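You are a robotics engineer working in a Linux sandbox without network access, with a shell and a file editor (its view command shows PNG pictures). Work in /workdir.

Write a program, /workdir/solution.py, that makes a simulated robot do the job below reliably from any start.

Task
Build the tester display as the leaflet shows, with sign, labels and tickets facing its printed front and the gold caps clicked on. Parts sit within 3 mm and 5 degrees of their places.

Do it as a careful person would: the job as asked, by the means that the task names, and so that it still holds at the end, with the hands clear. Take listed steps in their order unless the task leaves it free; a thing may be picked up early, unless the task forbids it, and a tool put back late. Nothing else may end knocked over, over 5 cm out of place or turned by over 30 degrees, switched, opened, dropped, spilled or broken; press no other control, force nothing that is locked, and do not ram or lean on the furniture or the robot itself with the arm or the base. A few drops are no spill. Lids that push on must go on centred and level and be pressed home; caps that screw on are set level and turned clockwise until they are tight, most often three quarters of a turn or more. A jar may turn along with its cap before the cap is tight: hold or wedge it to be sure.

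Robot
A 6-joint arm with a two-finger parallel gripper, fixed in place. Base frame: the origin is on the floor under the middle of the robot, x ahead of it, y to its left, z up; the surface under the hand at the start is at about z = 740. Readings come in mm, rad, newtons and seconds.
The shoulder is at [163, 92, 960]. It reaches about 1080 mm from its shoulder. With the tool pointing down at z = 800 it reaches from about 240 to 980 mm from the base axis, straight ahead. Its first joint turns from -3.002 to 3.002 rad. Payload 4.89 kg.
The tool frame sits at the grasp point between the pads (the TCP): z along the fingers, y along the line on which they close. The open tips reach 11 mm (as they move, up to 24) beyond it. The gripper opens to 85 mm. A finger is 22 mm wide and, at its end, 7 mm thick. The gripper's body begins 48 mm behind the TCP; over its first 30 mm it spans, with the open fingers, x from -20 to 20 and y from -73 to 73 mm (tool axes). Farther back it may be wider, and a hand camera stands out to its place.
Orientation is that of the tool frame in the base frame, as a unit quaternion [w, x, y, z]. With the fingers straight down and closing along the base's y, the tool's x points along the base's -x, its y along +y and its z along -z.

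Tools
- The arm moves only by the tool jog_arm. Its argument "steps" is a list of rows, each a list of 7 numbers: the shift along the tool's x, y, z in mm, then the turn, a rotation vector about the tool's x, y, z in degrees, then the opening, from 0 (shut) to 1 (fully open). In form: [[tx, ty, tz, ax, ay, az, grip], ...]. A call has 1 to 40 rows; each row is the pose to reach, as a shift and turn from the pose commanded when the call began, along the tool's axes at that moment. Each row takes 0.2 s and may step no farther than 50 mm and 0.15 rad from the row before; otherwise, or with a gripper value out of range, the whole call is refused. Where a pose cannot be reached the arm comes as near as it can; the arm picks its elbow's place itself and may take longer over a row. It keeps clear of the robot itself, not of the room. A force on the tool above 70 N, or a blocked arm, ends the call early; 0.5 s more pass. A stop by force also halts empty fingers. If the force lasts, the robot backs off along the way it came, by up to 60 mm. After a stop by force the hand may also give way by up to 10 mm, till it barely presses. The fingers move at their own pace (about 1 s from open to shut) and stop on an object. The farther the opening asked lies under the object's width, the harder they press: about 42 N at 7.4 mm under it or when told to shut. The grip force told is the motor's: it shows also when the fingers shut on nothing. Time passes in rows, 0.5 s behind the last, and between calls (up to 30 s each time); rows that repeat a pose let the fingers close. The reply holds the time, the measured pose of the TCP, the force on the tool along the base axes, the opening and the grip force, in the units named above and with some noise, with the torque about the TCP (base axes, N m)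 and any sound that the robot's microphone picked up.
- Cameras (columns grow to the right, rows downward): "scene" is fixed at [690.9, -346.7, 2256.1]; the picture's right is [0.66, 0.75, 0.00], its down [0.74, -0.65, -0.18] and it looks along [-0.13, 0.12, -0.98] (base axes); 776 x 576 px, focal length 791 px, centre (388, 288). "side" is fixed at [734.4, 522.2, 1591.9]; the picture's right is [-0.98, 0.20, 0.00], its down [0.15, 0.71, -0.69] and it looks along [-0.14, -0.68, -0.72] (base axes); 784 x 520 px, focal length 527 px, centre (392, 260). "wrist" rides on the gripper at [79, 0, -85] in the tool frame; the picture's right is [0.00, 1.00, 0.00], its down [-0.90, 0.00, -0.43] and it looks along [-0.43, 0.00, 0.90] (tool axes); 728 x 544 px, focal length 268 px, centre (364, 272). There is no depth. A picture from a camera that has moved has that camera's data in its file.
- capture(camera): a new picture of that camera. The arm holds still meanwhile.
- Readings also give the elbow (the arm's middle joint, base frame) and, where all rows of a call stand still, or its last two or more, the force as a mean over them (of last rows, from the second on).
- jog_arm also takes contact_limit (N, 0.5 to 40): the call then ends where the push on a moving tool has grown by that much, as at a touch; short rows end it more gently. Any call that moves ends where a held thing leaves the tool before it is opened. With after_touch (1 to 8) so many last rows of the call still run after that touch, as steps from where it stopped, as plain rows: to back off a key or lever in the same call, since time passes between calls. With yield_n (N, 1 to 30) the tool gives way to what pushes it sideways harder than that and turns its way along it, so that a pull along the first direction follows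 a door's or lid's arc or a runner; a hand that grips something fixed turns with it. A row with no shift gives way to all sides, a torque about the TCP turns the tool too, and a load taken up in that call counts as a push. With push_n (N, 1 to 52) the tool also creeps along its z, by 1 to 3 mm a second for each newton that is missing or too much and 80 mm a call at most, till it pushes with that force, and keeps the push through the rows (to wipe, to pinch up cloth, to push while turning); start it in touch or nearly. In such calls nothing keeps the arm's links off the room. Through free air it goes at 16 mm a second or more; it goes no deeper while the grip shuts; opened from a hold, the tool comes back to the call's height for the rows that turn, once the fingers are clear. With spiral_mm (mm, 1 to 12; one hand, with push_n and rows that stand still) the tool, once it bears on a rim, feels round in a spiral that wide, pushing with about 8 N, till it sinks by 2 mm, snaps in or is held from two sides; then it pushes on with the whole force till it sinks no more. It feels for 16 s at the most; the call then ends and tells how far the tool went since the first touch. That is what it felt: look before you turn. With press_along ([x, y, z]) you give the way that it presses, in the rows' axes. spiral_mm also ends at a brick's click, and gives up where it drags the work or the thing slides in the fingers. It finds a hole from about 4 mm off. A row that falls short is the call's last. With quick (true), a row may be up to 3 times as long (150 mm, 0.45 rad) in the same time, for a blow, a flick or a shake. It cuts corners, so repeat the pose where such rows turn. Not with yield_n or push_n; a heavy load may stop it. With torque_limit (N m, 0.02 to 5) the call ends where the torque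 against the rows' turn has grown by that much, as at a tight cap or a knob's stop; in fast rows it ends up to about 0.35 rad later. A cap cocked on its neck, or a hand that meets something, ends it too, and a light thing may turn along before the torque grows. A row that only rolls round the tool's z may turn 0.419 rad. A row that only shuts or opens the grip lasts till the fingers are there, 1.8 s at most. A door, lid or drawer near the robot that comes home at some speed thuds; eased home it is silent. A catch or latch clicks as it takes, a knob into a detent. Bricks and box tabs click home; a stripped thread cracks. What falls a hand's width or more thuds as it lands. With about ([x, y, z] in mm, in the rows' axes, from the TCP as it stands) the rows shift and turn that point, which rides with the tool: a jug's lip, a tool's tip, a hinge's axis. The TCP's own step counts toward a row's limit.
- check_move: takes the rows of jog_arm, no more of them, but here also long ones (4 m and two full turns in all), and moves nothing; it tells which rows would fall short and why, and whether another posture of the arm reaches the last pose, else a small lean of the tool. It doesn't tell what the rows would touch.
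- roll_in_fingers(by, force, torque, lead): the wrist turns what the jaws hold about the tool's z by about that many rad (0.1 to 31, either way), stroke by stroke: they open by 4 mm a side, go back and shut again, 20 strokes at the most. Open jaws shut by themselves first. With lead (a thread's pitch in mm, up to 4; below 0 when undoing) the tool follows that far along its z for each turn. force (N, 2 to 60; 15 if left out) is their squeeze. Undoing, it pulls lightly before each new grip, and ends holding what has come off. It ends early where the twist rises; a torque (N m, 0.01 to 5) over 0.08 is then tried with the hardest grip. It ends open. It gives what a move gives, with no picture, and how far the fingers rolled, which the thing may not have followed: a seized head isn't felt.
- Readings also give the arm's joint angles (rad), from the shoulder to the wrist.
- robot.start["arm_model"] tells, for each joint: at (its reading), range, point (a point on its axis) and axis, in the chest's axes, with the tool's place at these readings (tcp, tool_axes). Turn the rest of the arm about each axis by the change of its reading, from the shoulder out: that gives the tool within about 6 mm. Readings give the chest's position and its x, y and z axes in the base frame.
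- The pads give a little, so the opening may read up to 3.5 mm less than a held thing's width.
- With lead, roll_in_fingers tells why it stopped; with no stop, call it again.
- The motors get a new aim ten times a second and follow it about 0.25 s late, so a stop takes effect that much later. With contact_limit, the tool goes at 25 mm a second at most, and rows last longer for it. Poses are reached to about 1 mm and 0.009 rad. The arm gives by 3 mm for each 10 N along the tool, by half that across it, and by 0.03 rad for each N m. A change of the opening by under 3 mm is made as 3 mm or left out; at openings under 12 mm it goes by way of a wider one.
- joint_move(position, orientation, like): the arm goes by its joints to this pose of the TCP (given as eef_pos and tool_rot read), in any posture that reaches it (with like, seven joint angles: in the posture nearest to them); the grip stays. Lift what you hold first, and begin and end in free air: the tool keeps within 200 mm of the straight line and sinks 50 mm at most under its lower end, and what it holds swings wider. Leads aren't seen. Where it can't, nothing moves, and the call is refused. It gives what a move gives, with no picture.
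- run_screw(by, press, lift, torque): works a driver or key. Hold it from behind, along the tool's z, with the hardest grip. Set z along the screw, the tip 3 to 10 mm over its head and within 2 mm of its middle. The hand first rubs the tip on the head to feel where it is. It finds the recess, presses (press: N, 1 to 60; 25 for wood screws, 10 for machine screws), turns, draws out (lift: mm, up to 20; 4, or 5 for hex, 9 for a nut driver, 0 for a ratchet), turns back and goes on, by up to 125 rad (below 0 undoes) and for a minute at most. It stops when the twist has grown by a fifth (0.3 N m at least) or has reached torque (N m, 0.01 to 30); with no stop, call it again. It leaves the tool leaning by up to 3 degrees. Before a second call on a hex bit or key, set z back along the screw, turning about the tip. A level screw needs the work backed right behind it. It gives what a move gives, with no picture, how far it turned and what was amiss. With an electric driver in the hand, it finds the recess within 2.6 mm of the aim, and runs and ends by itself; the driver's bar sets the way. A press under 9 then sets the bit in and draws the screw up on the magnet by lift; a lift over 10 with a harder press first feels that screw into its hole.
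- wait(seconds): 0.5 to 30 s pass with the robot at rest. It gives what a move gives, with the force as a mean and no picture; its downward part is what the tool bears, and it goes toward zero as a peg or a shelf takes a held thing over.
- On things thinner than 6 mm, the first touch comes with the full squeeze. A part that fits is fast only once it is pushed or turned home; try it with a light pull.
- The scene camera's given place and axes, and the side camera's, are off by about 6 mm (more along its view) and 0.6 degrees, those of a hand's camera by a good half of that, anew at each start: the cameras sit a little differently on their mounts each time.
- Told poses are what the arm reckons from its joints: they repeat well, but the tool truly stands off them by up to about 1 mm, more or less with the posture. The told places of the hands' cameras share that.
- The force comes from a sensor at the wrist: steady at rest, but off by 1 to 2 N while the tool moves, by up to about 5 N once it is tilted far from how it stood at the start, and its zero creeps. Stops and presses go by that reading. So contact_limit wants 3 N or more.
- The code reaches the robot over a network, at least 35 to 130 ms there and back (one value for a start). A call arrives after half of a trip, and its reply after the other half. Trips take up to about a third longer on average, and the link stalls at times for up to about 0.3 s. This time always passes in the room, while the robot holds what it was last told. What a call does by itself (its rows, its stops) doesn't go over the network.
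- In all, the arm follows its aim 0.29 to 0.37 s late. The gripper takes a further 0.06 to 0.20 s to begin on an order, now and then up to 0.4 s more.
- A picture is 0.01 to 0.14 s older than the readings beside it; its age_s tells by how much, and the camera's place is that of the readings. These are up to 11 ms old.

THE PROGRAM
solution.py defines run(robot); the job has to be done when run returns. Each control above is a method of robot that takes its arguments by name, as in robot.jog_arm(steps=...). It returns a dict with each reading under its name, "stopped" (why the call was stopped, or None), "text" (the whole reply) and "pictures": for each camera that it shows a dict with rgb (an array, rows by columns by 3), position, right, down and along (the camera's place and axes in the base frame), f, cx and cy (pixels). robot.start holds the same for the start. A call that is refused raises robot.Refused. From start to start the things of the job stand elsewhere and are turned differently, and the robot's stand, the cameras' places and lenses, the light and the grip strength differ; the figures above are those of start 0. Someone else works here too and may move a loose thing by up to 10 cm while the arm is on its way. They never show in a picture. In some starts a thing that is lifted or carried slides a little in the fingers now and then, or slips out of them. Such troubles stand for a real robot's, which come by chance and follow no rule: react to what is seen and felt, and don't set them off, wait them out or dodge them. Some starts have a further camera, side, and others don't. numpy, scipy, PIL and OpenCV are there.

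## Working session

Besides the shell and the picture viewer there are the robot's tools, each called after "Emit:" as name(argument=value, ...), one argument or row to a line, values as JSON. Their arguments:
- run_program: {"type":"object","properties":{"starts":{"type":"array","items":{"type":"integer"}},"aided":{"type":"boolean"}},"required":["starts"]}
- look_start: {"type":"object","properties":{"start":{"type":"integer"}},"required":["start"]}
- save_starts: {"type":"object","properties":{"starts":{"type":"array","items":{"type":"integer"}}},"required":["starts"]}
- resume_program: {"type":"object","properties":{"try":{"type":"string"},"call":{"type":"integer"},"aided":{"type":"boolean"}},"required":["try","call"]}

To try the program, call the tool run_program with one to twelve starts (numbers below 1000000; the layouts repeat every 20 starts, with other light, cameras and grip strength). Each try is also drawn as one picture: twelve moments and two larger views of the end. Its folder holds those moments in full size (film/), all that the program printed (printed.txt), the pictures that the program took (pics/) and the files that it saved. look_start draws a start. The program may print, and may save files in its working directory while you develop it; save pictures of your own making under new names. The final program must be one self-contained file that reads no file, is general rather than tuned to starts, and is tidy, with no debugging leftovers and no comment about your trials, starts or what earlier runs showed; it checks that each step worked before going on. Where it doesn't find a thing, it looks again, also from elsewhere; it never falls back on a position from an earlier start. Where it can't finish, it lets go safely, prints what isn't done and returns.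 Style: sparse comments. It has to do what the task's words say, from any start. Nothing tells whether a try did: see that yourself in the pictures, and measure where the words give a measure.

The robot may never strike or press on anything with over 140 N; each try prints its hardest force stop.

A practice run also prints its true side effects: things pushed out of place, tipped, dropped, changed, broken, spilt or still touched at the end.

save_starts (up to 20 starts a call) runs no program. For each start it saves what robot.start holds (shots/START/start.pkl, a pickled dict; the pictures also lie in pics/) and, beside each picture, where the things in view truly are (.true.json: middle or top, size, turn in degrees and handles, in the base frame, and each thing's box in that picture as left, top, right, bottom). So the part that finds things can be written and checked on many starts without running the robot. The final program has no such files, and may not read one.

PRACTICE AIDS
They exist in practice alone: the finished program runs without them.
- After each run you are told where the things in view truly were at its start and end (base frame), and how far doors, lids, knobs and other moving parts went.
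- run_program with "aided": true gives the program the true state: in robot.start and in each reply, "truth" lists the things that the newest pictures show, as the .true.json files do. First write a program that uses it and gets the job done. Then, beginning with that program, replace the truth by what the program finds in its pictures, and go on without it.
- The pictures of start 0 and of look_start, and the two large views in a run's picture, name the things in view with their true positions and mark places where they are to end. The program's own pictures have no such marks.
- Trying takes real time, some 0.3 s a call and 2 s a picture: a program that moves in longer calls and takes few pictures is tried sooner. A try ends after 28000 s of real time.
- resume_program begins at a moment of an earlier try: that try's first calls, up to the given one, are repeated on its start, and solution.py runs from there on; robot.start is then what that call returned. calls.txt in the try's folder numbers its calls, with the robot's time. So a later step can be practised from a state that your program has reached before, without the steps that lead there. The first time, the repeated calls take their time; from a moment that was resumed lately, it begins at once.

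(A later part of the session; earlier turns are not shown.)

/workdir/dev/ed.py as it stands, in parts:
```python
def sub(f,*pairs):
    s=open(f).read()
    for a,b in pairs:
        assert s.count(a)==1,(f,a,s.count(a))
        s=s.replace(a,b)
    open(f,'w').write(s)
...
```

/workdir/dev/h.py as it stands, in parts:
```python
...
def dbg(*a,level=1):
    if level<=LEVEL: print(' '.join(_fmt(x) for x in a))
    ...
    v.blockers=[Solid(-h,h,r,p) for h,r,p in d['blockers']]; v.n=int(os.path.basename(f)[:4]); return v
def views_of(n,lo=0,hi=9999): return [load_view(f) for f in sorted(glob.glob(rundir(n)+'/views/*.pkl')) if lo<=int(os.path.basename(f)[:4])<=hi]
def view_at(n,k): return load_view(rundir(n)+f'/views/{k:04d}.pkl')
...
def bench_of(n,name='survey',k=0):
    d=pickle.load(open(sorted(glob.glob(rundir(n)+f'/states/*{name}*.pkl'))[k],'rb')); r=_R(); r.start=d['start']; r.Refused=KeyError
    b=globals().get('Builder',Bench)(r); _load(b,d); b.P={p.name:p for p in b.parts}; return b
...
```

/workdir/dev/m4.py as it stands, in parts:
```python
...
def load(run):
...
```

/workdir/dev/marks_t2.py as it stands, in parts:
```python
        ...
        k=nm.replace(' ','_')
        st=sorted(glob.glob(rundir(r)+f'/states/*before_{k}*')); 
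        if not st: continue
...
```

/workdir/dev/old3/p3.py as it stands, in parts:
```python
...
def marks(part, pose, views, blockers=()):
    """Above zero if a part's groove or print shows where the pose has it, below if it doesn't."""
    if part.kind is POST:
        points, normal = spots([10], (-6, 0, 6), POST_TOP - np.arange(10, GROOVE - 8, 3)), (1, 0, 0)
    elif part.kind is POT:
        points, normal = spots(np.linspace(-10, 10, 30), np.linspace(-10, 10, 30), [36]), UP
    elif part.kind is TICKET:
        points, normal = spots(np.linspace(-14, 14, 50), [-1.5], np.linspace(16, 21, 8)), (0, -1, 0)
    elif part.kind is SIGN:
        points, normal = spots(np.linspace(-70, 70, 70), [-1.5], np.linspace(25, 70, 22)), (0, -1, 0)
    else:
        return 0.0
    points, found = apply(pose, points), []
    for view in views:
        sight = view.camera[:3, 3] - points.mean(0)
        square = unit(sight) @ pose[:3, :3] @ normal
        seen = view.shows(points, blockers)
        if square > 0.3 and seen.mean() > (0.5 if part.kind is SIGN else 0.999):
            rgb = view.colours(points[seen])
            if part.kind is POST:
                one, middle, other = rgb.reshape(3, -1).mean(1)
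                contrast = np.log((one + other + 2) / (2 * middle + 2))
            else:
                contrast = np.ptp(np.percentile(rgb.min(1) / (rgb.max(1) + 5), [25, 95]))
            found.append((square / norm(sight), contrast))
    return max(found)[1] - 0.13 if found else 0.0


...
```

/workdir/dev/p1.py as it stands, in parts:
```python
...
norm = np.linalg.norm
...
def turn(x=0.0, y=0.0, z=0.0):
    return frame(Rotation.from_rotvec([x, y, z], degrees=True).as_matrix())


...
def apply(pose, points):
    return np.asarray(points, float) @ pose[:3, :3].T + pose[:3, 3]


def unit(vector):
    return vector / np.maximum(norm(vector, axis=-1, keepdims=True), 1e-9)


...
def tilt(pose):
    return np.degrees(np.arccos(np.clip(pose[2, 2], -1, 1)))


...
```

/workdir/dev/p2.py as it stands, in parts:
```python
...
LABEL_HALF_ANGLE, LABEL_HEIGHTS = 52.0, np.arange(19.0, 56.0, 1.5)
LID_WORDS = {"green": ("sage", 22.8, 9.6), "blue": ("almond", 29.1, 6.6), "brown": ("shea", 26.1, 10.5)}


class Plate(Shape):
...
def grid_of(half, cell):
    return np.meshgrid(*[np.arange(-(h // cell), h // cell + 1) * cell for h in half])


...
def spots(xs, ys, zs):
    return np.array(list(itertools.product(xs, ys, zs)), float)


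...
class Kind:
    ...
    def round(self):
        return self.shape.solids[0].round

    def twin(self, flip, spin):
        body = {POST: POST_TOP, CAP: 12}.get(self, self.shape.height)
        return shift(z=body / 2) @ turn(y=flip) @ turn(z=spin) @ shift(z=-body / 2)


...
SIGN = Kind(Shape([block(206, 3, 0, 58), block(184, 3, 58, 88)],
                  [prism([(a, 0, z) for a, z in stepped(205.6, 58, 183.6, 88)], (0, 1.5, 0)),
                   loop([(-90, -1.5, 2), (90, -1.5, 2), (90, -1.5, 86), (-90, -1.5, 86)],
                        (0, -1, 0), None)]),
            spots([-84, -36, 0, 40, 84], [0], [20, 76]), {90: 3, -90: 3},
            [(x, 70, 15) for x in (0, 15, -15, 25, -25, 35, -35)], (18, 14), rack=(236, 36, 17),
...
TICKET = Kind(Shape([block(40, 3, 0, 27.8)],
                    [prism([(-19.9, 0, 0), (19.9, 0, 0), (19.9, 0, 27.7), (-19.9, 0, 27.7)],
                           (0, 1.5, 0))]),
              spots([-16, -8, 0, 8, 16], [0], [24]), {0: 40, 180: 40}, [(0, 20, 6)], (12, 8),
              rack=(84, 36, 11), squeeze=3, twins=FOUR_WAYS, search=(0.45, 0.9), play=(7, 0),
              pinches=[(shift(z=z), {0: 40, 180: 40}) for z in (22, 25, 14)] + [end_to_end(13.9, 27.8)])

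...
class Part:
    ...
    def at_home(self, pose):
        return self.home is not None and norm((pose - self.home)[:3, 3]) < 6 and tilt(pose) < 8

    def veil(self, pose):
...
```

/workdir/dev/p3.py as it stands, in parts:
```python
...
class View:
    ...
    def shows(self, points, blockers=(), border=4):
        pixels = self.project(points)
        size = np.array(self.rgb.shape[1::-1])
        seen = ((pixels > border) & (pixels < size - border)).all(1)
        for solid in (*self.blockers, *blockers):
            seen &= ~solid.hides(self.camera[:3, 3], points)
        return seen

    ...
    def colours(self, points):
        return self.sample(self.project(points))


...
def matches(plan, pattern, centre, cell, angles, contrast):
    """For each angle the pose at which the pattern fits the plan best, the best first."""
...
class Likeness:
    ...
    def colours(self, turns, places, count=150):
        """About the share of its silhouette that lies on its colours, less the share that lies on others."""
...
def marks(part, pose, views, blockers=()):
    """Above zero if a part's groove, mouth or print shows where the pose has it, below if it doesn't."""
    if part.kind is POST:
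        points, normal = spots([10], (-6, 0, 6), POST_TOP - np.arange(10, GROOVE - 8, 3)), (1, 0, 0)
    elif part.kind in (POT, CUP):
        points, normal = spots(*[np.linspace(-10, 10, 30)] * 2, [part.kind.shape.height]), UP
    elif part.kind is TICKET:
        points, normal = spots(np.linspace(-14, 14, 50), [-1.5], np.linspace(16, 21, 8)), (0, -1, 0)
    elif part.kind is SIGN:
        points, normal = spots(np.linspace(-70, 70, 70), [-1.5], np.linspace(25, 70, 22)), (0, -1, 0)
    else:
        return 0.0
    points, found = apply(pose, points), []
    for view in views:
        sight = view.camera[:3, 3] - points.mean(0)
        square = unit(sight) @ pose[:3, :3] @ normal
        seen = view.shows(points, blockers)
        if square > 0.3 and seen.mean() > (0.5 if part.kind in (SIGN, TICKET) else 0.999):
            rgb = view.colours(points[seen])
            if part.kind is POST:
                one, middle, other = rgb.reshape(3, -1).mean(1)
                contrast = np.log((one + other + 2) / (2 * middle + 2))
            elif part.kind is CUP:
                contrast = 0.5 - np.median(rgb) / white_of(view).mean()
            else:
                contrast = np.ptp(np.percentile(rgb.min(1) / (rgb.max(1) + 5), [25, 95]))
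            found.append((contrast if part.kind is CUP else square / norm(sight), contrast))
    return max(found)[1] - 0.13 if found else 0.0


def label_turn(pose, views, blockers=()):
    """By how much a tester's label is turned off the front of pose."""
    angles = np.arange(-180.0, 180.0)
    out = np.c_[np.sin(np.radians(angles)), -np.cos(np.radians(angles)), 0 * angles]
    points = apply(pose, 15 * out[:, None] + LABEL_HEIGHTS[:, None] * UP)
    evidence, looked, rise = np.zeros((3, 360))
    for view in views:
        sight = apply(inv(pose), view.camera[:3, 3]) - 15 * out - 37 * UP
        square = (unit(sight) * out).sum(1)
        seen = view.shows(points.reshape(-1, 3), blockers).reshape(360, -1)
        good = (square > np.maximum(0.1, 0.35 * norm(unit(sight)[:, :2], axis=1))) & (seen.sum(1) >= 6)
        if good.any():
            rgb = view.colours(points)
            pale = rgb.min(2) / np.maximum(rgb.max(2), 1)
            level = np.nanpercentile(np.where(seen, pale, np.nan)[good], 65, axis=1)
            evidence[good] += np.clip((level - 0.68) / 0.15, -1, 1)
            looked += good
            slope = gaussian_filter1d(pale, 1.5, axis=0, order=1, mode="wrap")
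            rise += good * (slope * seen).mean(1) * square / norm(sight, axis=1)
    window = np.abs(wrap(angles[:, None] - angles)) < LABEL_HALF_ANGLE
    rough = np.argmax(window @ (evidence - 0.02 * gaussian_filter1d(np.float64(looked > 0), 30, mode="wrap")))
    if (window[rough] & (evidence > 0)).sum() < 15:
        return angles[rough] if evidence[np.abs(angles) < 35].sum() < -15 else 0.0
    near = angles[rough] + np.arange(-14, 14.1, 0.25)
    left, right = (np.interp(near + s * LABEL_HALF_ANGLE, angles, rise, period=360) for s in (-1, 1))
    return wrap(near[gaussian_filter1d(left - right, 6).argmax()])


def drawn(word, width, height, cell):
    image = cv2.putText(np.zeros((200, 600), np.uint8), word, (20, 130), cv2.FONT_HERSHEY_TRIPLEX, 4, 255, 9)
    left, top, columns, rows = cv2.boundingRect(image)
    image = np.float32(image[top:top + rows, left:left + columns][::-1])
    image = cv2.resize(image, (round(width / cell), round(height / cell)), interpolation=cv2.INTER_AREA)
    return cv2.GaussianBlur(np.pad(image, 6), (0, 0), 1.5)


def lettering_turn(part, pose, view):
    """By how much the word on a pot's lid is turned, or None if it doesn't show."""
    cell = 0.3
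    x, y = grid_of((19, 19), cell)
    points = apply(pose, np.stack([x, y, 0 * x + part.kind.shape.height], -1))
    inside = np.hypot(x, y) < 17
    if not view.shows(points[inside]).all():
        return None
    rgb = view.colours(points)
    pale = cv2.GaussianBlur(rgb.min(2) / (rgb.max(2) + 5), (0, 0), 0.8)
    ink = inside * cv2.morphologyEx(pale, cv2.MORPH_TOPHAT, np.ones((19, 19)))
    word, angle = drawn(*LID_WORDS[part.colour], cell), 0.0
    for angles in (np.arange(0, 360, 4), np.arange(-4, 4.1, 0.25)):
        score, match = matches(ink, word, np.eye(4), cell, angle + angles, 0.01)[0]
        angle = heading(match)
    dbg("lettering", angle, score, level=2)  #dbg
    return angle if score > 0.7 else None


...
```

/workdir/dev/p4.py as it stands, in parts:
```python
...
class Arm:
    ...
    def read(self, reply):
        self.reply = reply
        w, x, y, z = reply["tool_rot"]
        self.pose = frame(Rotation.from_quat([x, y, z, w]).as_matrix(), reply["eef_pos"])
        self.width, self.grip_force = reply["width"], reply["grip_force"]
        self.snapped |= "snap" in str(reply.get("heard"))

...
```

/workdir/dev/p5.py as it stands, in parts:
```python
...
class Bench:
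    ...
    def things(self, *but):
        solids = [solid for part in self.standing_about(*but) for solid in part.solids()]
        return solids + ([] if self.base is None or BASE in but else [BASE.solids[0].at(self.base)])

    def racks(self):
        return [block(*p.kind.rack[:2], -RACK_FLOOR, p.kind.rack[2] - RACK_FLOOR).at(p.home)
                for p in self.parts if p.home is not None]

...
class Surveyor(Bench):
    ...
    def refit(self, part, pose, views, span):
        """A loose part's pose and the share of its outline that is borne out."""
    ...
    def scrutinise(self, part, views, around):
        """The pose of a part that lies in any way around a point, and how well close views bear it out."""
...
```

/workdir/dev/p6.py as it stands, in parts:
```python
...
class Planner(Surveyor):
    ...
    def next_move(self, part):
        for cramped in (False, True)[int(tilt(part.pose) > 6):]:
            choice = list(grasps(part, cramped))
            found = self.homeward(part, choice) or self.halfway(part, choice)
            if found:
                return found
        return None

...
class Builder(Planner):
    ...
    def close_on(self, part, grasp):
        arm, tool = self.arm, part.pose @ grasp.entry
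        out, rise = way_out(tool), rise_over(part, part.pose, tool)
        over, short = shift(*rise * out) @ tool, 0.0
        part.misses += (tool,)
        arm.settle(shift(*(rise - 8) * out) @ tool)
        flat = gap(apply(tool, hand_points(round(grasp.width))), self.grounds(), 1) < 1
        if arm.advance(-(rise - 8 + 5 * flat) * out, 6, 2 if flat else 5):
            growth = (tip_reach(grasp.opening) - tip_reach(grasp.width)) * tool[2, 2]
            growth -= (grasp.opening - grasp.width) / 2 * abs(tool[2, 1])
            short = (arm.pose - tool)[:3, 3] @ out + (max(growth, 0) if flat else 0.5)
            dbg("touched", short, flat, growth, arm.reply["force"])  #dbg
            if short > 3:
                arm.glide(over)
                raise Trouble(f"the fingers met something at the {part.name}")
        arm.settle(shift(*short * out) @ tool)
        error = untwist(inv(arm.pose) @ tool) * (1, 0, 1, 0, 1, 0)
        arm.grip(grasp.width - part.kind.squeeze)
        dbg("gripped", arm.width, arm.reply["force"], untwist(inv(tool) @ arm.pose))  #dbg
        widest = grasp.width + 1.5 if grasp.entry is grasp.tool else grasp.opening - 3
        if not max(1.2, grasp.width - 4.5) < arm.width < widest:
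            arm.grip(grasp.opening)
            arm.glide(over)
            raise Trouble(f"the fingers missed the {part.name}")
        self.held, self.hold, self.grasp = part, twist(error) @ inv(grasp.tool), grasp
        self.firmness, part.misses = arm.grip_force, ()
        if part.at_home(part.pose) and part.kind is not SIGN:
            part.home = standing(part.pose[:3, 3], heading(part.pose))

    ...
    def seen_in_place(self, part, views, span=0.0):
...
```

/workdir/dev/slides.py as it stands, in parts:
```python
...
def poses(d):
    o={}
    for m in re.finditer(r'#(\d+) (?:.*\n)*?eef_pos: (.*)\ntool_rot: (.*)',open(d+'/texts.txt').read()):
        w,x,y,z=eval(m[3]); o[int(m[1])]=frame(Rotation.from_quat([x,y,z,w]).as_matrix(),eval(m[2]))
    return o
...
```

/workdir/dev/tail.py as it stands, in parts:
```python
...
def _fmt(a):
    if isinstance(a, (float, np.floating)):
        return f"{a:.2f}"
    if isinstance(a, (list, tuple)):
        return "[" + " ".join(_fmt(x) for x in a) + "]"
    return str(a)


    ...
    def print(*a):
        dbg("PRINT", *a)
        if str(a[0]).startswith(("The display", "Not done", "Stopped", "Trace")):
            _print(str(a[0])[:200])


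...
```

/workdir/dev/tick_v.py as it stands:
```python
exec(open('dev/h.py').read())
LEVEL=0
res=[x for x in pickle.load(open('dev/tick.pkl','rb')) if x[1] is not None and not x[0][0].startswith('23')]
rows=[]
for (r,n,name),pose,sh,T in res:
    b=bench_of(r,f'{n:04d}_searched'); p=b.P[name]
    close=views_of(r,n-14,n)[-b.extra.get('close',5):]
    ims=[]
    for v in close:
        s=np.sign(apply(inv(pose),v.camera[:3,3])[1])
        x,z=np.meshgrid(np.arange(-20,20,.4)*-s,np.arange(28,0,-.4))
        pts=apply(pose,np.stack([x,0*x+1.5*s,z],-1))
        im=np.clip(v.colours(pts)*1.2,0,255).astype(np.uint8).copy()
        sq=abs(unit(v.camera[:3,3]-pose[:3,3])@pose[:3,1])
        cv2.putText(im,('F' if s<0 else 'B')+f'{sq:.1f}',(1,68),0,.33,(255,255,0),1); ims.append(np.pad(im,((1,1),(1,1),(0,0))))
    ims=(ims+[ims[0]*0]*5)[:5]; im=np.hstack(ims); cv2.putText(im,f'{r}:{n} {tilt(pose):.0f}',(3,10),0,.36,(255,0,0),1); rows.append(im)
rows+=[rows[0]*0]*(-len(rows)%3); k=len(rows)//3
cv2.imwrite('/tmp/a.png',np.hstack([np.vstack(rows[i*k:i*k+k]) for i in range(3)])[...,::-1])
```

View /tmp/a.png

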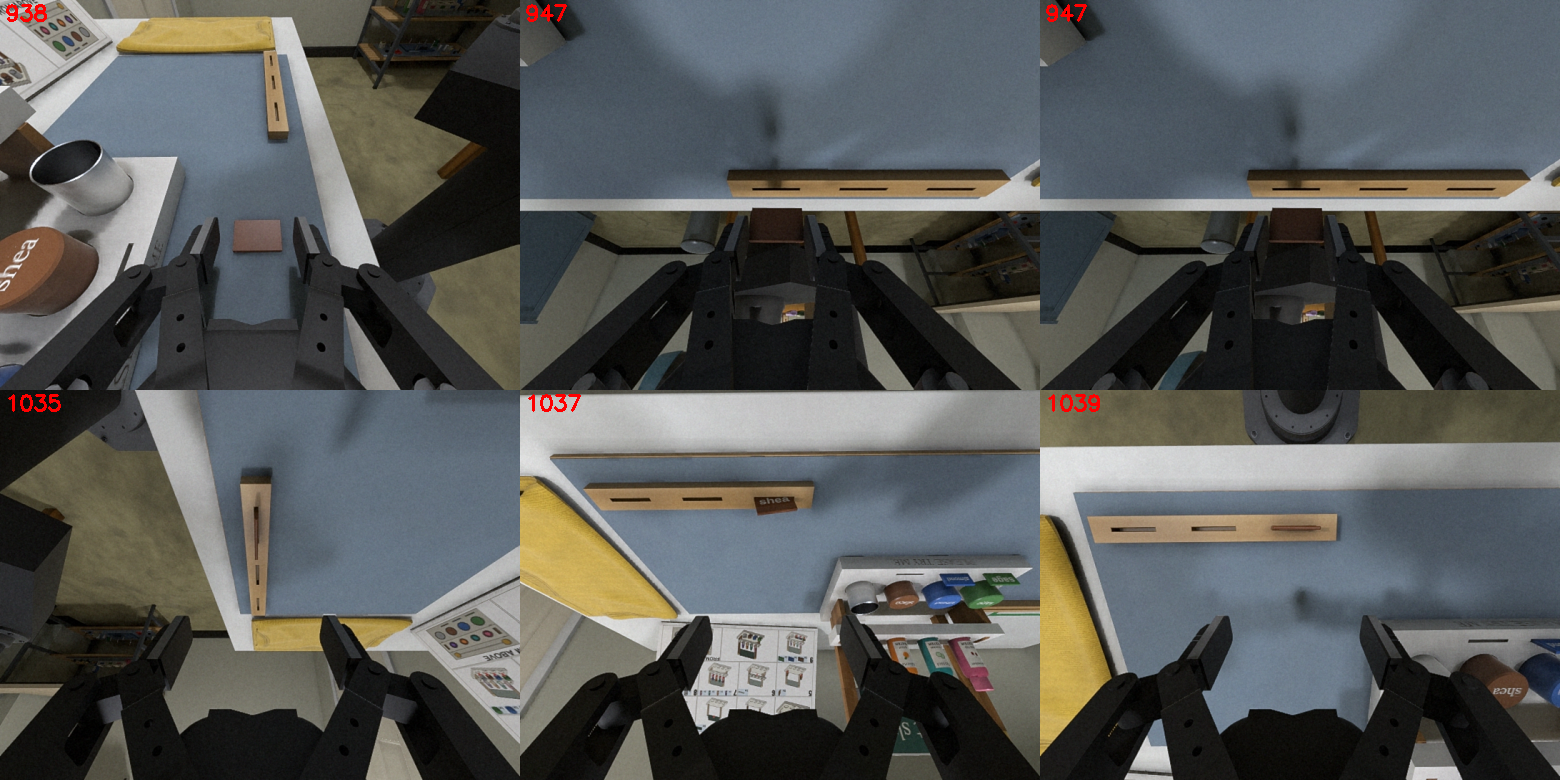

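```bash
cd /workdir; export OMP_NUM_THREADS=1 OPENBLAS_NUM_THREADS=1; mkdir -p dev/old9; cp dev/p?.py dev/old9/; cat > /tmp/t.py <<'E'
exec(open('dev/h.py').read())
LEVEL=0
res={(c[0],c[1]):(c[2],pose) for c,pose,sh,T in pickle.load(open('dev/tick.pkl','rb'))}
cell=0.3
for key in [('32/149',1281),('32/149',1310),('21/137',789),('32/147',653),('32/141',995),('21/128',838),('32/145',775),('20/119',802)]:
    name,pose=res[key]; r,n=key
    b=bench_of(r,f'{n:04d}_searched'); p=b.P[name]
    close=views_of(r,n-14,n)[-b.extra.get('close',5):]
    v=max(close,key=lambda v:-unit(v.camera[:3,3]-pose[:3,3])@pose[:3,1])
    x,z=grid_of((20,12),cell)
    pts=apply(pose,np.stack([x,0*x-1.5,z+17],-1)); rgb=v.colours(pts)
    pale=cv2.GaussianBlur(rgb.min(2)/(rgb.max(2)+5),(0,0),0.8)
    ink=(z<10)*(abs(x)<19)*cv2.morphologyEx(pale,cv2.MORPH_TOPHAT,np.ones((19,19)))
    best=max(((m:=matches(np.float32(ink),drawn(LID_WORDS[p.colour][0],w,h,cell),np.eye(4),cell,[0],0.01)[0])[0],w,h,*m[1][:2,3]) for w in np.arange(27,34.1,.3) for h in np.arange(6,13,.3))
    print(key,name,np.round(best,2))
E
python3 /tmp/t.py; sed -n 13,32p dev/p2.py; grep -n "def rectangle" -A12 dev/p1.py; grep -n "class Shape" -A22 dev/p1.py; sed -n 88,140p dev/p3.py
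```

```text
('32/149', 1281) green ticket [ 0.81 29.7  10.8   0.    1.35]
('32/149', 1310) green ticket [ 0.86 29.7  10.2   0.3   1.35]
('21/137', 789) green ticket [ 0.82 29.4  10.8   0.15  2.55]
('32/147', 653) blue ticket [ 0.88 30.9   6.6  -0.3   1.95]
('32/141', 995) blue ticket [ 0.86 31.2   6.3  -0.15  1.8 ]
('21/128', 838) blue ticket [ 0.88 31.2   6.6  -0.45  1.95]
('32/145', 775) brown ticket [ 0.84 30.   11.4   0.45  1.05]
('20/119', 802) brown ticket [ 0.86 30.   11.4   0.15  1.65]
class Plate(Shape):
    """A white board with slots (x, y, width, depth) and round wells (x, y, radius) in its top."""

    def __init__(self, size, bottom, top, slots, wells):
        self.size, self.slots, self.wells = size, slots, wells
        edges = [rectangle(*size, top, spacing=5)]
        edges += [rectangle(w, d, top, x, y, hole=True) for x, y, w, d in slots]
        edges += [circle(r, top, x, y, hole=True, count=28) for x, y, r in wells]
        super().__init__([block(*size, bottom, top)], edges, bright=True)

    def over_holes(self, points):
        x, y = points[:, :2].T
        return np.any([(np.abs(x - a) < w / 2) & (np.abs(y - b) < d / 2) for a, b, w, d in self.slots]
                      + [np.hypot(x - a, y - b) < radius for a, b, radius in self.wells], axis=0)

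    def drawing(self, cell):
        x, y = grid_of(np.array(self.size) / 2 + 9, cell / 3)
        shade = np.where((np.abs(x) < self.size[0] / 2) & (np.abs(y) < self.size[1] / 2), 1.0, 0.55)
        for cx, cy, width, depth in self.slots:
            shade[(np.abs(x - cx) < width / 2) & (np.abs(y - cy) < depth / 2)] = 0.3
163:def rectangle(width, depth, z, x=0.0, y=0.0, hole=False, spacing=2.5):
164-    corners = [(x + a * width / 2, y + b * depth / 2, z)
165-               for a, b in ((-1, -1), (1, -1), (1, 1), (-1, 1))]
166-    return loop(corners[::-1] if hole else corners, spacing=spacing)
167-
168-
169-def circle(radius, z, x=0.0, y=0.0, hole=False, face=UP, count=40):
170-    angle = np.arange(count) * 2 * np.pi / count
171-    out = np.c_[np.cos(angle), np.sin(angle), 0 * angle]
172-    flat = np.tile(face, (count, 1))
173-    return np.hstack([radius * out + (x, y, z), np.cross(UP, out) * (-1 if hole else 1),
174-                      flat, flat if hole else out])
175-
190:class Shape:
191-    """A part's solids and edges. With bright, its face is brighter than what borders it."""
192-
193-    def __init__(self, solids, edges, bright=False, dome=None):
194-        self.solids, self.edges, self.bright, self.dome = solids, np.vstack(edges), bright, dome
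195-        self.bulk = solids + ([drum(dome[1], dome[0], sum(dome))] if dome else [])
196-        self.height = max(s.pose[2, 3] + s.half[2] for s in self.bulk)
197-        self.skin = np.vstack([s.surface(6) for s in self.bulk])
198-        if dome:
199-            over = self.skin[:, 2] > dome[0]
200-            self.skin[over] = dome[0] * UP + dome[1] * unit(self.skin[over] - dome[0] * UP)
201-        self.middle = self.height / 2 * UP
202-        self.radius = norm(self.skin - self.middle, axis=1).max()
203-
204-    def distance(self, points):
205-        distances = [solid.distance(points) for solid in self.solids]
206-        if self.dome:
207-            distances.append(norm(points - self.dome[0] * UP, axis=1) - self.dome[1])
208-        return np.min(distances, axis=0)
209-
210-    def patches(self, count, rng):
211-        """Points spread evenly over its surface, and their normals."""
212-        points = rng.uniform(self.skin.min(0) - 1, self.skin.max(0) + 1, (90 * count, 3))
def vote(shape, pose, views, span, axes, **hidden):
    """The motion within span that lays most of the outline on edges."""
    span = np.array(span, float)
    rates = [Trace(view, shape, pose, 0, **hidden).jacobian(pose, axes) for view in views]
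    if not sum(map(len, rates)):
        return np.zeros(6)
    typical = np.percentile(np.abs(np.vstack(rates)), 85, axis=0)
    cell = max(0.7, (np.prod((2 * span * typical + 1)[span > 0]) / 12000) ** (1 / (span > 0).sum()))
    steps = [np.linspace(-s, s, 2 * int(np.ceil(s * t / cell)) + 1) for s, t in zip(span, typical)]
    grid = np.array(list(itertools.product(*steps)), np.float32)
    score = np.zeros(len(grid))
    for view, rate in zip(views, rates):
        if len(rate):
            trace = Trace(view, shape, pose, min(90, (np.abs(rate) @ span).max()), **hidden)
            spread = gaussian_filter1d(trace.peaks, cell / Trace.STEP, axis=1).astype(np.float32)
            for row in range(0, len(rate), 1 + len(rate) // 400):
                index = (grid @ rate[row] - trace.offsets[0]) / Trace.STEP + 0.5
                score += spread[row].take(index.astype(int), mode="clip")
    score *= 1 - 0.03 * norm(grid / np.maximum(span, 1e-6), axis=1)
    return grid[score.argmax()].astype(float)


def fit(shape, pose, views, span, loose, axes=None, **hidden):
    """Lays a shape on the pictures. Returns its pose and the share of its outline that is borne out.

    span is how far to search and loose how far to trust each of the six motions about axes.
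    """
    own = axes is None
    axes = pose if own else axes
    start, span, loose = pose, np.array(span, float), np.array(loose, float)
    motion = vote(shape, pose, views, span, axes, **hidden) if span.any() else np.zeros(6)
    stiffness = 1 / np.maximum(loose, 1e-4) ** 2
    share = 0.0
    for reach in (2.5, 2.0, 1.5, 1.2, 1.2):
        here = axes @ twist(motion)
        pose = here @ inv(axes) @ start
        traces = [Trace(view, shape, pose, 1.5 * reach, **hidden) for view in views]
        traces = [trace for trace in traces if len(trace.points)]
        if sum(len(trace.points) for trace in traces) < 12:
            return pose, 0.0
        rate = np.vstack([trace.jacobian(pose, here) for trace in traces])
        offset, strength = np.hstack([trace.nearest(reach) for trace in traces])
        step = np.zeros(6)
        for _ in range(4):
            miss = offset - rate @ step
            weight = strength ** 2 / (1 + (3 * miss / reach) ** 2)
            step = np.linalg.solve(rate.T * weight @ rate + np.diag(stiffness),
                                   rate.T * weight @ offset - stiffness * motion)
        motion = untwist(twist(motion) @ twist(step))
        share = np.mean((np.abs(offset - rate @ step) < 0.8) & (strength > 0.25))
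    return axes @ twist(motion) @ inv(axes) @ start, share
```

```bash
cd /workdir; export OMP_NUM_THREADS=1 OPENBLAS_NUM_THREADS=1; cat dev/ed.py; grep -n "LID_WORDS\|marks(\|lettering_turn" dev/p?.py; python3 - <<'E'
exec(open('/workdir/dev/ed.py').read())
sub('dev/p2.py',('''LID_WORDS = {"green": ("sage", 22.8, 9.6), "blue": ("almond", 29.1, 6.6), "brown": ("shea", 26.1, 10.5)}
''','''LID_WORDS = {"green": ("sage", 22.8, 9.6), "blue": ("almond", 29.1, 6.6), "brown": ("shea", 26.1, 10.5)}
TICKET_WORDS = {"green": ("sage", 29.6, 10.6), "blue": ("almond", 31.1, 6.5), "brown": ("shea", 30.0, 11.4)}
'''))
sub('dev/p3.py',
('''    elif part.kind is TICKET:
        points, normal = spots(np.linspace(-14, 14, 50), [-1.5], np.linspace(16, 21, 8)), (0, -1, 0)
''','''    elif part.kind is TICKET:
        return ticket_marks(part, pose, views, blockers)
'''),
("(0.5 if part.kind in (SIGN, TICKET) else 0.999)","(0.5 if part.kind is SIGN else 0.999)"),
('''def lettering_turn(part, pose, view):''','''def ink_at(view, points):
    """For a grid of points on a coloured face, how much paler each is than its surroundings."""
    rgb = view.colours(points)
    pale = cv2.GaussianBlur(rgb.min(2) / (rgb.max(2) + 5), (0, 0), 0.8)
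    return cv2.morphologyEx(pale, cv2.MORPH_TOPHAT, np.ones((19, 19)))


def ticket_marks(part, pose, views, blockers):
    cell, found = 0.3, []
    x, z = grid_of((19, 9), cell)
    points = apply(pose, np.stack([x, 0 * x - 1.5, z + 18.8], -1))
    word = drawn(*TICKET_WORDS[part.colour], cell)
    for view in views:
        if unit(points.mean((0, 1)) - view.camera[:3, 3]) @ pose[:3, 1] > 0.3:
            seen = view.shows(points.reshape(-1, 3), blockers).reshape(x.shape)
            if seen.mean() > 0.3:
                found.append(matches(seen * ink_at(view, points), word, np.eye(4), cell, [0], 0.01)[0][0])
    return max(found) - 0.35 if found else 0.0


def lettering_turn(part, pose, view):'''),
('''    rgb = view.colours(points)
    pale = cv2.GaussianBlur(rgb.min(2) / (rgb.max(2) + 5), (0, 0), 0.8)
    ink = inside * cv2.morphologyEx(pale, cv2.MORPH_TOPHAT, np.ones((19, 19)))
    word, angle = drawn(*LID_WORDS[part.colour], cell), 0.0
''','''    ink, word, angle = inside * ink_at(view, points), drawn(*LID_WORDS[part.colour], cell), 0.0
'''))
E
cat > dev/tick_m.py <<'E'
exec(open('dev/h.py').read())
LEVEL=0
res=[x for x in pickle.load(open('dev/tick.pkl','rb')) if x[1] is not None and not x[0][0].startswith('23')]
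for (r,n,name),pose,sh,T in res:
    b=bench_of(r,f'{n:04d}_searched'); p=b.P[name]
    close=views_of(r,n-14,n)[-b.extra.get('close',5):]
    about=b.things(p)+b.racks(); t=time.time()
    print(r,n,round(tilt(pose)),T[0]['tilt'],_fmt([marks(p,pose@p.kind.twin(*t),close,about) for t in p.kind.twins]),round(time.time()-t,2))
E
python3 dev/tick_m.py
```

```text
def sub(f,*pairs):
    s=open(f).read()
    for a,b in pairs:
        assert s.count(a)==1,(f,a,s.count(a))
        s=s.replace(a,b)
    open(f,'w').write(s)
def span(f,a,b,new):
    s=open(f).read(); i=s.index(a); j=s.index(b,i); open(f,'w').write(s[:i]+new+s[j:])
dev/p2.py:10:LID_WORDS = {"green": ("sage", 22.8, 9.6), "blue": ("almond", 29.1, 6.6), "brown": ("shea", 26.1, 10.5)}
dev/p3.py:408:def marks(part, pose, views, blockers=()):
dev/p3.py:474:def lettering_turn(part, pose, view):
dev/p3.py:485:    word, angle = drawn(*LID_WORDS[part.colour], cell), 0.0
dev/p5.py:371:            share += np.clip(marks(part, pose, views, about), -0.1, 0.1)
dev/p5.py:431:                angle = lettering_turn(part, pose, view)
dev/p5.py:437:        front, back = (marks(part, pose @ turn(z=spin), near, others) for spin in (0, 180))
20/113 697 30 29 [0.49 0.00 0.02 0.00] 0.38
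20/119 802 90 90 [0.51 0.00 -0.21 0.00] 0.37
20/119 827 90 90 [0.52 0.00 -0.22 0.00] 0.47
21/128 768 0 3 [0.48 0.00 -0.43 0.00] 0.1
21/128 838 90 90 [0.53 0.00 -0.20 0.00] 0.37
21/128 874 90 90 [0.53 0.00 -0.27 0.00] 0.37
21/128 905 90 90 [0.53 0.00 -0.22 0.00] 0.47
21/128 1072 180 180 [0.00 -0.24 0.00 -0.19] 0.1
21/128 1087 90 90 [0.54 0.00 -0.24 0.00] 0.37
21/128 1273 90 90 [0.52 0.00 -0.26 0.00] 0.38
21/128 1308 180 180 [-0.02 0.00 -0.17 0.00] 0.1
21/128 1332 180 180 [0.04 0.00 -0.24 0.00] 0.1
21/137 663 114 66 [0.00 -0.21 0.00 -0.27] 0.38
21/137 689 180 180 [0.40 -0.17 -0.31 -0.24] 0.29
21/137 706 90 90 [0.00 -0.28 0.00 -0.24] 0.47
21/137 789 0 0 [0.46 0.00 -0.34 0.00] 0.1
21/137 813 0 0 [0.47 0.00 -0.42 0.00] 0.09
21/138 842 0 0 [0.53 0.00 -0.07 0.00] 0.19
32/141 995 90 90 [0.51 0.00 -0.26 0.00] 0.36
32/141 1041 90 90 [0.52 0.00 -0.17 0.00] 0.36
32/143 1196 90 90 [0.00 0.50 0.00 -0.35] 0.35
32/143 1224 180 180 [-0.25 0.00 -0.23 0.00] 0.09
32/143 1248 180 180 [-0.30 0.00 -0.25 0.00] 0.09
32/145 671 90 90 [0.51 0.00 -0.28 0.00] 0.37
32/145 775 90 90 [0.53 0.00 -0.12 0.00] 0.37
32/145 822 90 90 [0.53 0.00 -0.19 0.00] 0.37
32/145 849 90 90 [0.53 0.00 -0.21 0.00] 0.37
32/147 653 90 90 [0.53 0.00 -0.25 0.00] 0.37
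32/147 702 90 90 [0.54 0.00 -0.19 0.00] 0.37
32/149 1281 90 90 [0.52 0.00 -0.43 0.00] 0.44
32/149 1310 90 90 [0.52 0.00 -0.38 0.00] 0.45
32/151 818 180 2 [-0.40 0.00 0.47 0.00] 0.1
32/151 906 90 90 [0.00 -0.16 0.00 -0.22] 0.36
32/151 934 90 90 [0.00 -0.21 0.00 -0.24] 0.36
32/151 1041 168 168 [0.42 0.00 -0.28 0.00] 0.1
32/151 1055 168 168 [0.47 0.00 -0.25 0.00] 0.09
```

```bash
cd /workdir; export OMP_NUM_THREADS=1 OPENBLAS_NUM_THREADS=1; python3 - <<'E'
exec(open('/workdir/dev/ed.py').read())
sub('dev/p3.py',("return max(found) - 0.35 if found","return max(found) - 0.45 if found"))
sub('dev/p5.py',
('''        front, back = (marks(part, pose @ turn(z=spin), near, others) for spin in (0, 180))
        dbg("marks", part.name, front, back, level=1 + (front > back - 0.02))  #dbg
        return pose @ turn(z=180) if back > front + 0.09 else pose
''','''        poses = [pose @ kind.twin(*twin) for twin in (kind.twins if kind is TICKET else ((0, 0), (0, 180)))]
        scores = [marks(part, twin, near, others) for twin in poses]
        dbg("marks", part.name, scores, level=1 + (scores[0] > max(scores) - 0.02))  #dbg
        return poses[np.argmax(scores)] if max(scores) > scores[0] + 0.09 else pose
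'''))
E
cat > dev/tick_n.py <<'E'
"""tick_n.py RUN...: ticket marks of all twins in normal runs (survey, approach, seated)"""
exec(open('dev/h.py').read())
LEVEL=0
def one(d):
    r=f"{int(os.path.basename(d)[:3])}/{d.split('start')[1]}"; out=[]
    try:
        for nm in ('green ticket','blue ticket','brown ticket'):
            k=nm.replace(' ','_'); st=sorted(glob.glob(d+f'/states/*before_{k}*'))
            if len(st)!=2: continue
            for j,f in enumerate(st):
                n=int(os.path.basename(f)[:4]); b=bench_of(r,os.path.basename(f)[:-4]); p=b.P[nm]
                vs=views_of(r,n,n+8)[:2-j]
                pose=b.refit(p,p.pose,vs,5)[0] if j==0 else b.seen_in_place(p,vs,1.5)[0]
                near=[v for v in vs if norm(v.camera[:3,3]-pose[:3,3])<260]
                out.append((r,nm,j,[marks(p,pose@p.kind.twin(*t),near,b.things(p)) for t in p.kind.twins]))
        vs=views_of(r,max(int(os.path.basename(f)[:4]) for f in glob.glob(d+'/views/*'))-10)[-5:]
        for nm in ('green ticket','blue ticket','brown ticket'):
            p=b.P[nm]; pose=b.seen_in_place(p,vs,1.5)[0]
            near=[v for v in vs if norm(v.camera[:3,3]-pose[:3,3])<260]
            out.append((r,nm,2,[marks(p,pose@p.kind.twin(*t),near,b.things(p)) for t in p.kind.twins]))
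    except Exception as e: print(r,repr(e))
    return out
import multiprocessing as mp
ds=[d for a in sys.argv[1:] for d in sorted(glob.glob(f'runs/{a}_*'))]
R=sum(mp.Pool(2).map(one,ds,1),[])
for j in range(3):
    A=np.array([x[3] for x in R if x[2]==j]); print(j,len(A),'right',np.percentile(A[:,0],[0,2,10,50]).round(2),'others max',A[:,1:].max(0).round(2),'zero',(A[:,0]==0).sum())
for x in R:
    if x[3][0]<0.15 and x[3][0]!=0: print(x[:3],_fmt(x[3]))
E
timeout 570 python3 dev/tick_n.py 023 026 028 031 | head -40
```

```text
26/243 UnboundLocalError("cannot access local variable 'b' where it is not associated with a value")
26/251 UnboundLocalError("cannot access local variable 'b' where it is not associated with a value")
31/283 UnboundLocalError("cannot access local variable 'b' where it is not associated with a value")
0 122 right [0.01 0.09 0.21 0.35] others max [0.   0.17 0.  ] zero 0
1 122 right [-0.    0.11  0.18  0.33] others max [ 0.   -0.11  0.  ] zero 0
2 135 right [0.   0.   0.16 0.34] others max [0. 0. 0.] zero 9
('23/219', 'green ticket', 0) [0.08 0.00 -0.43 0.00]
('23/219', 'green ticket', 1) [0.05 0.00 -0.65 0.00]
('23/220', 'green ticket', 0) [0.13 0.00 -0.44 0.00]
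('23/220', 'green ticket', 2) [0.13 0.00 -0.66 0.00]
('26/248', 'brown ticket', 1) [0.14 0.00 -0.27 0.00]
('26/248', 'green ticket', 2) [0.11 0.00 -0.65 0.00]
('26/250', 'green ticket', 0) [0.11 0.00 -0.46 0.00]
('28/253', 'green ticket', 0) [0.04 0.00 -0.41 0.00]
('28/253', 'green ticket', 1) [0.10 0.00 -0.61 0.00]
('28/253', 'brown ticket', 1) [0.14 0.00 -0.22 0.00]
('28/262', 'green ticket', 0) [0.13 0.00 -0.43 0.00]
('28/262', 'green ticket', 1) [0.13 0.00 -0.62 0.00]
('28/262', 'green ticket', 2) [0.11 0.00 -0.66 0.00]
('31/278', 'green ticket', 0) [0.01 0.00 -0.37 0.00]
('31/278', 'green ticket', 1) [-0.00 0.00 -0.57 0.00]
('31/278', 'brown ticket', 1) [0.12 0.00 -0.25 0.00]
```

```bash
cd /workdir; export OMP_NUM_THREADS=1 OPENBLAS_NUM_THREADS=1; sed -i 's/^for x in R:$/pickle.dump(R,open("\/tmp\/R.pkl","wb"))\nfor x in R:/' dev/tick_n.py; timeout 570 python3 dev/tick_n.py 022 023 026 028 031 | head -7; python3 - <<'E'
import pickle,numpy as np
R=pickle.load(open('/tmp/R.pkl','rb'))
for x in sorted(R,key=lambda x:x[3][0]-x[3][2]+(x[3][0]==0))[:10]: print(x[:3],np.round(x[3],2))
for x in sorted(R,key=lambda x:-x[3][2]+(x[3][2]==0))[:8]: print(x[:3],np.round(x[3],2))
for x in sorted(R,key=lambda x:x[3][0]+(x[3][0]==0))[:8]: print(x[:3],np.round(x[3],2))
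E
```

```text
22/200 UnboundLocalError("cannot access local variable 'b' where it is not associated with a value")
26/243 UnboundLocalError("cannot access local variable 'b' where it is not associated with a value")
26/251 UnboundLocalError("cannot access local variable 'b' where it is not associated with a value")
31/283 UnboundLocalError("cannot access local variable 'b' where it is not associated with a value")
0 155 right [0.01 0.11 0.21 0.35] others max [0.   0.17 0.  ] zero 0
1 155 right [-0.    0.12  0.19  0.34] others max [ 0.   -0.11  0.  ] zero 0
2 168 right [0.   0.   0.19 0.34] others max [0. 0. 0.] zero 9
('28/255', 'blue ticket', 0) [0.32 0.   0.17 0.  ]
('23/212', 'blue ticket', 0) [0.36 0.   0.15 0.  ]
('28/263', 'blue ticket', 0) [0.34 0.   0.14 0.  ]
('26/250', 'blue ticket', 0) [0.32 0.   0.11 0.  ]
('28/256', 'blue ticket', 0) [0.36 0.   0.14 0.  ]
('28/253', 'blue ticket', 0) [0.29 0.   0.07 0.  ]
('23/217', 'blue ticket', 0) [0.36 0.   0.14 0.  ]
('23/220', 'blue ticket', 0) [0.31 0.   0.09 0.  ]
('31/278', 'blue ticket', 0) [0.3  0.   0.08 0.  ]
('28/259', 'blue ticket', 0) [0.38 0.   0.15 0.  ]
('28/255', 'blue ticket', 0) [0.32 0.   0.17 0.  ]
('28/259', 'blue ticket', 0) [0.38 0.   0.15 0.  ]
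('23/212', 'blue ticket', 0) [0.36 0.   0.15 0.  ]
('23/218', 'blue ticket', 0) [0.39 0.   0.15 0.  ]
('28/256', 'blue ticket', 0) [0.36 0.   0.14 0.  ]
('23/217', 'blue ticket', 0) [0.36 0.   0.14 0.  ]
('26/249', 'blue ticket', 0) [0.38 0.   0.14 0.  ]
('31/285', 'blue ticket', 0) [0.37 0.   0.14 0.  ]
('31/278', 'green ticket', 1) [-0.    0.   -0.57  0.  ]
('31/278', 'green ticket', 0) [ 0.01  0.   -0.37  0.  ]
('28/253', 'green ticket', 0) [ 0.04  0.   -0.41  0.  ]
('23/219', 'green ticket', 1) [ 0.05  0.   -0.65  0.  ]
('23/219', 'green ticket', 0) [ 0.08  0.   -0.43  0.  ]
('28/253', 'green ticket', 1) [ 0.1   0.   -0.61  0.  ]
('26/250', 'green ticket', 0) [ 0.11  0.   -0.46  0.  ]
('28/262', 'green ticket', 2) [ 0.11  0.   -0.66  0.  ]
```

```bash
cd /workdir; export OMP_NUM_THREADS=1 OPENBLAS_NUM_THREADS=1; python3 - <<'E'
exec(open('/workdir/dev/ed.py').read())
sub('dev/p3.py',('''def ink_at(view, points):
    """For a grid of points on a coloured face, how much paler each is than its surroundings."""''','''def ink_at(view, points, rows=19):
    """For a grid of points on a coloured face, how much paler each is than its surroundings."""'''),
("np.ones((19, 19)))\n\n\ndef ticket","np.ones((rows, 19)))\n\n\ndef ticket"),
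("seen * ink_at(view, points), word","seen * ink_at(view, points, 1), word"),
("return max(found) - 0.45 if found","return max(found) - 0.35 if found"))
E
cat > /tmp/s.py <<'E'
import pickle,numpy as np
R=pickle.load(open('/tmp/R.pkl','rb'))
for x in sorted(R,key=lambda x:x[3][0]-x[3][2]+(x[3][0]==0))[:4]: print(x[:3],np.round(x[3],2))
for x in sorted(R,key=lambda x:-x[3][2]+(x[3][2]==0))[:4]: print(x[:3],np.round(x[3],2))
for x in sorted(R,key=lambda x:x[3][0]+(x[3][0]==0))[:6]: print(x[:3],np.round(x[3],2))
E
timeout 500 python3 dev/tick_n.py 022 023 026 028 031 | grep right; python3 /tmp/s.py; python3 dev/tick_m.py | awk '{printf "%s; ", $0}'
```

```text
0 155 right [-0.06 -0.03  0.09  0.21] others max [0.  0.1 0. ] zero 0
1 155 right [-0.1   0.01  0.07  0.23] others max [0.   0.11 0.  ] zero 0
2 168 right [-0.    0.    0.04  0.21] others max [0.   0.03 0.  ] zero 9
('31/278', 'blue ticket', 0) [-0.01  0.   -0.03  0.  ]
('22/209', 'blue ticket', 0) [0.11 0.   0.08 0.  ]
('31/284', 'blue ticket', 0) [0.16 0.   0.1  0.  ]
('23/220', 'blue ticket', 1) [0.18 0.   0.11 0.  ]
('23/220', 'blue ticket', 1) [0.18 0.   0.11 0.  ]
('31/284', 'blue ticket', 0) [0.16 0.   0.1  0.  ]
('22/209', 'blue ticket', 0) [0.11 0.   0.08 0.  ]
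('28/262', 'blue ticket', 0) [0.14 0.   0.06 0.  ]
('31/278', 'green ticket', 1) [-0.1   0.   -0.26  0.  ]
('23/219', 'green ticket', 0) [-0.06  0.   -0.21  0.  ]
('28/253', 'green ticket', 0) [-0.06  0.   -0.23  0.  ]
('31/278', 'green ticket', 0) [-0.05  0.   -0.18  0.  ]
('23/220', 'green ticket', 0) [-0.03  0.   -0.33  0.  ]
('28/253', 'green ticket', 1) [-0.01  0.   -0.31  0.  ]
20/113 697 30 29 [0.18 0.00 -0.07 0.00] 0.4; 20/119 802 90 90 [0.39 0.00 -0.19 0.00] 0.39; 20/119 827 90 90 [0.40 0.00 -0.20 0.00] 0.5; 21/128 768 0 3 [0.21 0.00 -0.43 0.00] 0.1; 21/128 838 90 90 [0.32 0.00 -0.26 0.00] 0.41; 21/128 874 90 90 [0.32 0.00 -0.24 0.00] 0.41; 21/128 905 90 90 [0.33 0.00 -0.27 0.00] 0.51; 21/128 1072 180 180 [0.00 -0.22 0.00 -0.26] 0.1; 21/128 1087 90 90 [0.37 0.00 -0.27 0.00] 0.41; 21/128 1273 90 90 [0.34 0.00 -0.25 0.00] 0.41; 21/128 1308 180 180 [-0.06 0.00 -0.28 0.00] 0.11; 21/128 1332 180 180 [-0.04 0.00 -0.30 0.00] 0.11; 21/137 663 114 66 [0.00 -0.25 0.00 -0.27] 0.41; 21/137 689 180 180 [0.22 -0.23 -0.45 -0.26] 0.3; 21/137 706 90 90 [0.00 -0.28 0.00 -0.30] 0.5; 21/137 789 0 0 [0.25 0.00 -0.43 0.00] 0.1; 21/137 813 0 0 [0.25 0.00 -0.49 0.00] 0.11; 21/138 842 0 0 [0.37 0.00 -0.20 0.00] 0.2; 32/141 995 90 90 [0.24 0.00 -0.26 0.00] 0.39; 32/141 1041 90 90 [0.33 0.00 -0.25 0.00] 0.4; 32/143 1196 90 90 [0.00 0.29 0.00 -0.39] 0.39; 32/143 1224 180 180 [-0.23 0.00 -0.28 0.00] 0.1; 32/143 1248 180 180 [-0.24 0.00 -0.28 0.00] 0.1; 32/145 671 90 90 [0.20 0.00 -0.19 0.00] 0.39; 32/145 775 90 90 [0.36 0.00 -0.09 0.00] 0.4; 32/145 822 90 90 [0.36 0.00 -0.16 0.00] 0.4; 32/145 849 90 90 [0.33 0.00 -0.18 0.00] 0.4; 32/147 653 90 90 [0.34 0.00 -0.26 0.00] 0.4; 32/147 702 90 90 [0.38 0.00 -0.27 0.00] 0.41; 32/149 1281 90 90 [0.35 0.00 -0.44 0.00] 0.48; 32/149 1310 90 90 [0.33 0.00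 -0.41 0.00] 0.49; 32/151 818 180 2 [-0.38 0.00 0.20 0.00] 0.11; 32/151 906 90 90 [0.00 -0.23 0.00 -0.19] 0.4; 32/151 934 90 90 [0.00 -0.26 0.00 -0.26] 0.39; 32/151 1041 168 168 [0.34 0.00 -0.21 0.00] 0.1; 32/151 1055 168 168 [0.35 0.00 -0.21 0.00] 0.1; 
```

```bash
cd /workdir; export OMP_NUM_THREADS=1 OPENBLAS_NUM_THREADS=1; python3 - <<'E'
exec(open('/workdir/dev/ed.py').read())
sub('dev/p3.py',("def ink_at(view, points, rows=19):","def ink_at(view, points):"),
("np.ones((rows, 19)))","np.ones((19, 19)))"),
("seen * ink_at(view, points, 1), word","seen * ink_at(view, points), word"))
sub('dev/p5.py',("scores = [marks(part, twin, near, others) for twin in poses]","scores = [marks(part, twin, near, others + self.racks()) for twin in poses]"))
E
sed -i 's/near,b.things(p))/near,b.things(p)+b.racks())/' dev/tick_n.py; timeout 500 python3 dev/tick_n.py 022 023 026 028 031 | grep right; python3 /tmp/s.py; sed -n '/def racks/,/def cloths/p' dev/p5.py; sed -n 1,75p dev/p5.py | grep -n "def " 
```

```text
0 155 right [0.11 0.21 0.31 0.45] others max [0.   0.13 0.  ] zero 0
1 155 right [0.1  0.22 0.29 0.44] others max [ 0.   -0.01  0.  ] zero 0
2 168 right [0.   0.   0.29 0.44] others max [0. 0. 0.] zero 9
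('31/278', 'blue ticket', 0) [0.4  0.   0.11 0.  ]
('28/255', 'blue ticket', 0) [0.42 0.   0.1  0.  ]
('22/203', 'blue ticket', 0) [0.44 0.   0.12 0.  ]
('23/220', 'blue ticket', 0) [0.41 0.   0.09 0.  ]
('23/224', 'blue ticket', 0) [0.5  0.   0.13 0.  ]
('23/213', 'blue ticket', 0) [0.49 0.   0.13 0.  ]
('22/203', 'blue ticket', 0) [0.44 0.   0.12 0.  ]
('31/277', 'blue ticket', 0) [0.48 0.   0.12 0.  ]
('31/278', 'green ticket', 1) [ 0.1   0.   -0.47  0.  ]
('31/278', 'green ticket', 0) [ 0.11  0.   -0.45  0.  ]
('28/253', 'green ticket', 0) [ 0.14  0.   -0.41  0.  ]
('23/219', 'green ticket', 1) [ 0.15  0.   -0.55  0.  ]
('23/219', 'green ticket', 0) [ 0.18  0.   -0.42  0.  ]
('28/253', 'green ticket', 1) [ 0.2   0.   -0.51  0.  ]
    def racks(self):
        return [block(*p.kind.rack[:2], -RACK_FLOOR, p.kind.rack[2] - RACK_FLOOR).at(p.home)
                for p in self.parts if p.home is not None]

    def floors(self):
        return [MAT.solids[0].at(self.mat), block(3000, 3000, -99, -MAT_THICKNESS).at(self.mat)]

    def grounds(self):
        return self.floors() + [BASE.solids[0].at(self.base)]

    def clear_of_ground(self, points):
        """Each point's distance from table, mat and base, with the base's holes left free."""
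        on_base = apply(inv(self.base), points)
        base = np.where(BASE.over_holes(on_base), on_base[:, 2] + 18, BASE.distance(on_base))
        return np.min([base] + [solid.distance(points) for solid in self.floors()], axis=0)

    def cloths(self):
9:def gap(points, solids, enough):
22:    def __init__(self, robot):
32:    def part_of(self, kind):
35:    def standing_about(self, *but):
38:    def things(self, *but):
42:    def racks(self):
46:    def floors(self):
49:    def grounds(self):
52:    def clear_of_ground(self, points):
58:    def cloths(self):
61:    def room(self):
75:    def obstacles(self, *but):
```

```bash
cd /workdir; export OMP_NUM_THREADS=1 OPENBLAS_NUM_THREADS=1; grep -n "at_home" dev/p?.py | cut -c1-170; python3 - <<'E'
exec(open('/workdir/dev/ed.py').read())
sub('dev/p2.py',('''        return self.home is not None and norm((pose - self.home)[:3, 3]) < 6 and tilt(pose) < 8
''','''        """Whether it is in its rack in this pose, either way up."""
        return (self.home is not None and norm(apply(pose - self.home, self.kind.shape.middle)) < 6
                and abs(tilt(pose) - 90) > 75)
'''),("for z in (22, 25, 14)]","for z in (22, 25, 14, 5)]"))
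sub('dev/p6.py',("if part.at_home(part.pose) and part.kind is not SIGN:","if part.at_home(part.pose) and tilt(part.pose) < 8 and part.kind is not SIGN:"))
E
grep -n "^def apply" -A4 dev/p1.py
cat > /tmp/t.py <<'E'
exec(open('dev/h.py').read())
LEVEL=1
for r,n,name in [('32/151',1055,'brown ticket'),('32/143',1224,'green ticket'),('32/151',818,'green ticket'),('32/143',1196,'green ticket'),('21/128',1308,'blue ticket')]:
    b=bench_of(r,f'{n:04d}_searched'); p=b.P[name]
    close=views_of(r,n-14,n)[-b.extra.get('close',5):]
    t=time.time(); p.pose,sh=b.scrutinise(p,close,b.extra['middle'].copy()); print(r,n,round(tilt(p.pose)),round(sh,2),round(time.time()-t))
    t=time.time(); f=b.next_move(p); print('   ->',f is not None,round(time.time()-t))
E
python3 /tmp/t.py | cut -c1-170
```

```text
dev/p2.py:199:    def at_home(self, pose):
dev/p5.py:375:                    share * min(1.0, (1 if part.at_home(pose) else 0.5) + 1.5 * colours))
dev/p6.py:373:        if part.at_home(part.pose) and part.kind is not SIGN:
55:def apply(pose, points):
56-    return np.asarray(points, float) @ pose[:3, :3].T + pose[:3, 3]
57-
58-
59-def unit(vector):
searched brown ticket [ 223.96 -125.68   20.57] 168.23 0.94
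32/151 1055 168 0.94 8
no plan brown ticket 1
no plan brown ticket 182
   -> False 3
searched green ticket [ 298.96 -125.78   17.55] 178.81 0.64
32/143 1224 180 0.64 5
no plan green ticket 1
no plan green ticket 182
   -> False 4
searched green ticket [ 299.66 -125.81   17.93] 0.00 0.98
32/151 818 0 0.98 5
plan green ticket width 40 slants 0.00 0.00 yaw 0.00 goal 0 [-101.  -13.   18.    0.    0.   -0.] 0.10
   -> True 0
searched green ticket [151.41 -68.16   1.81] 90.58 1.05
32/143 1196 90 1.05 7
plan green ticket width 40 slants 30.00 60.00 yaw 0.00 goal 0 [-102.  -12.   18.    0.   -0.   -0.] 28.43
   -> True 1
searched blue ticket [ 373.47 -126.81   17.21] 177.52 0.99
21/128 1308 180 0.99 8
no plan blue ticket 1
no plan blue ticket 182
   -> False 4
```

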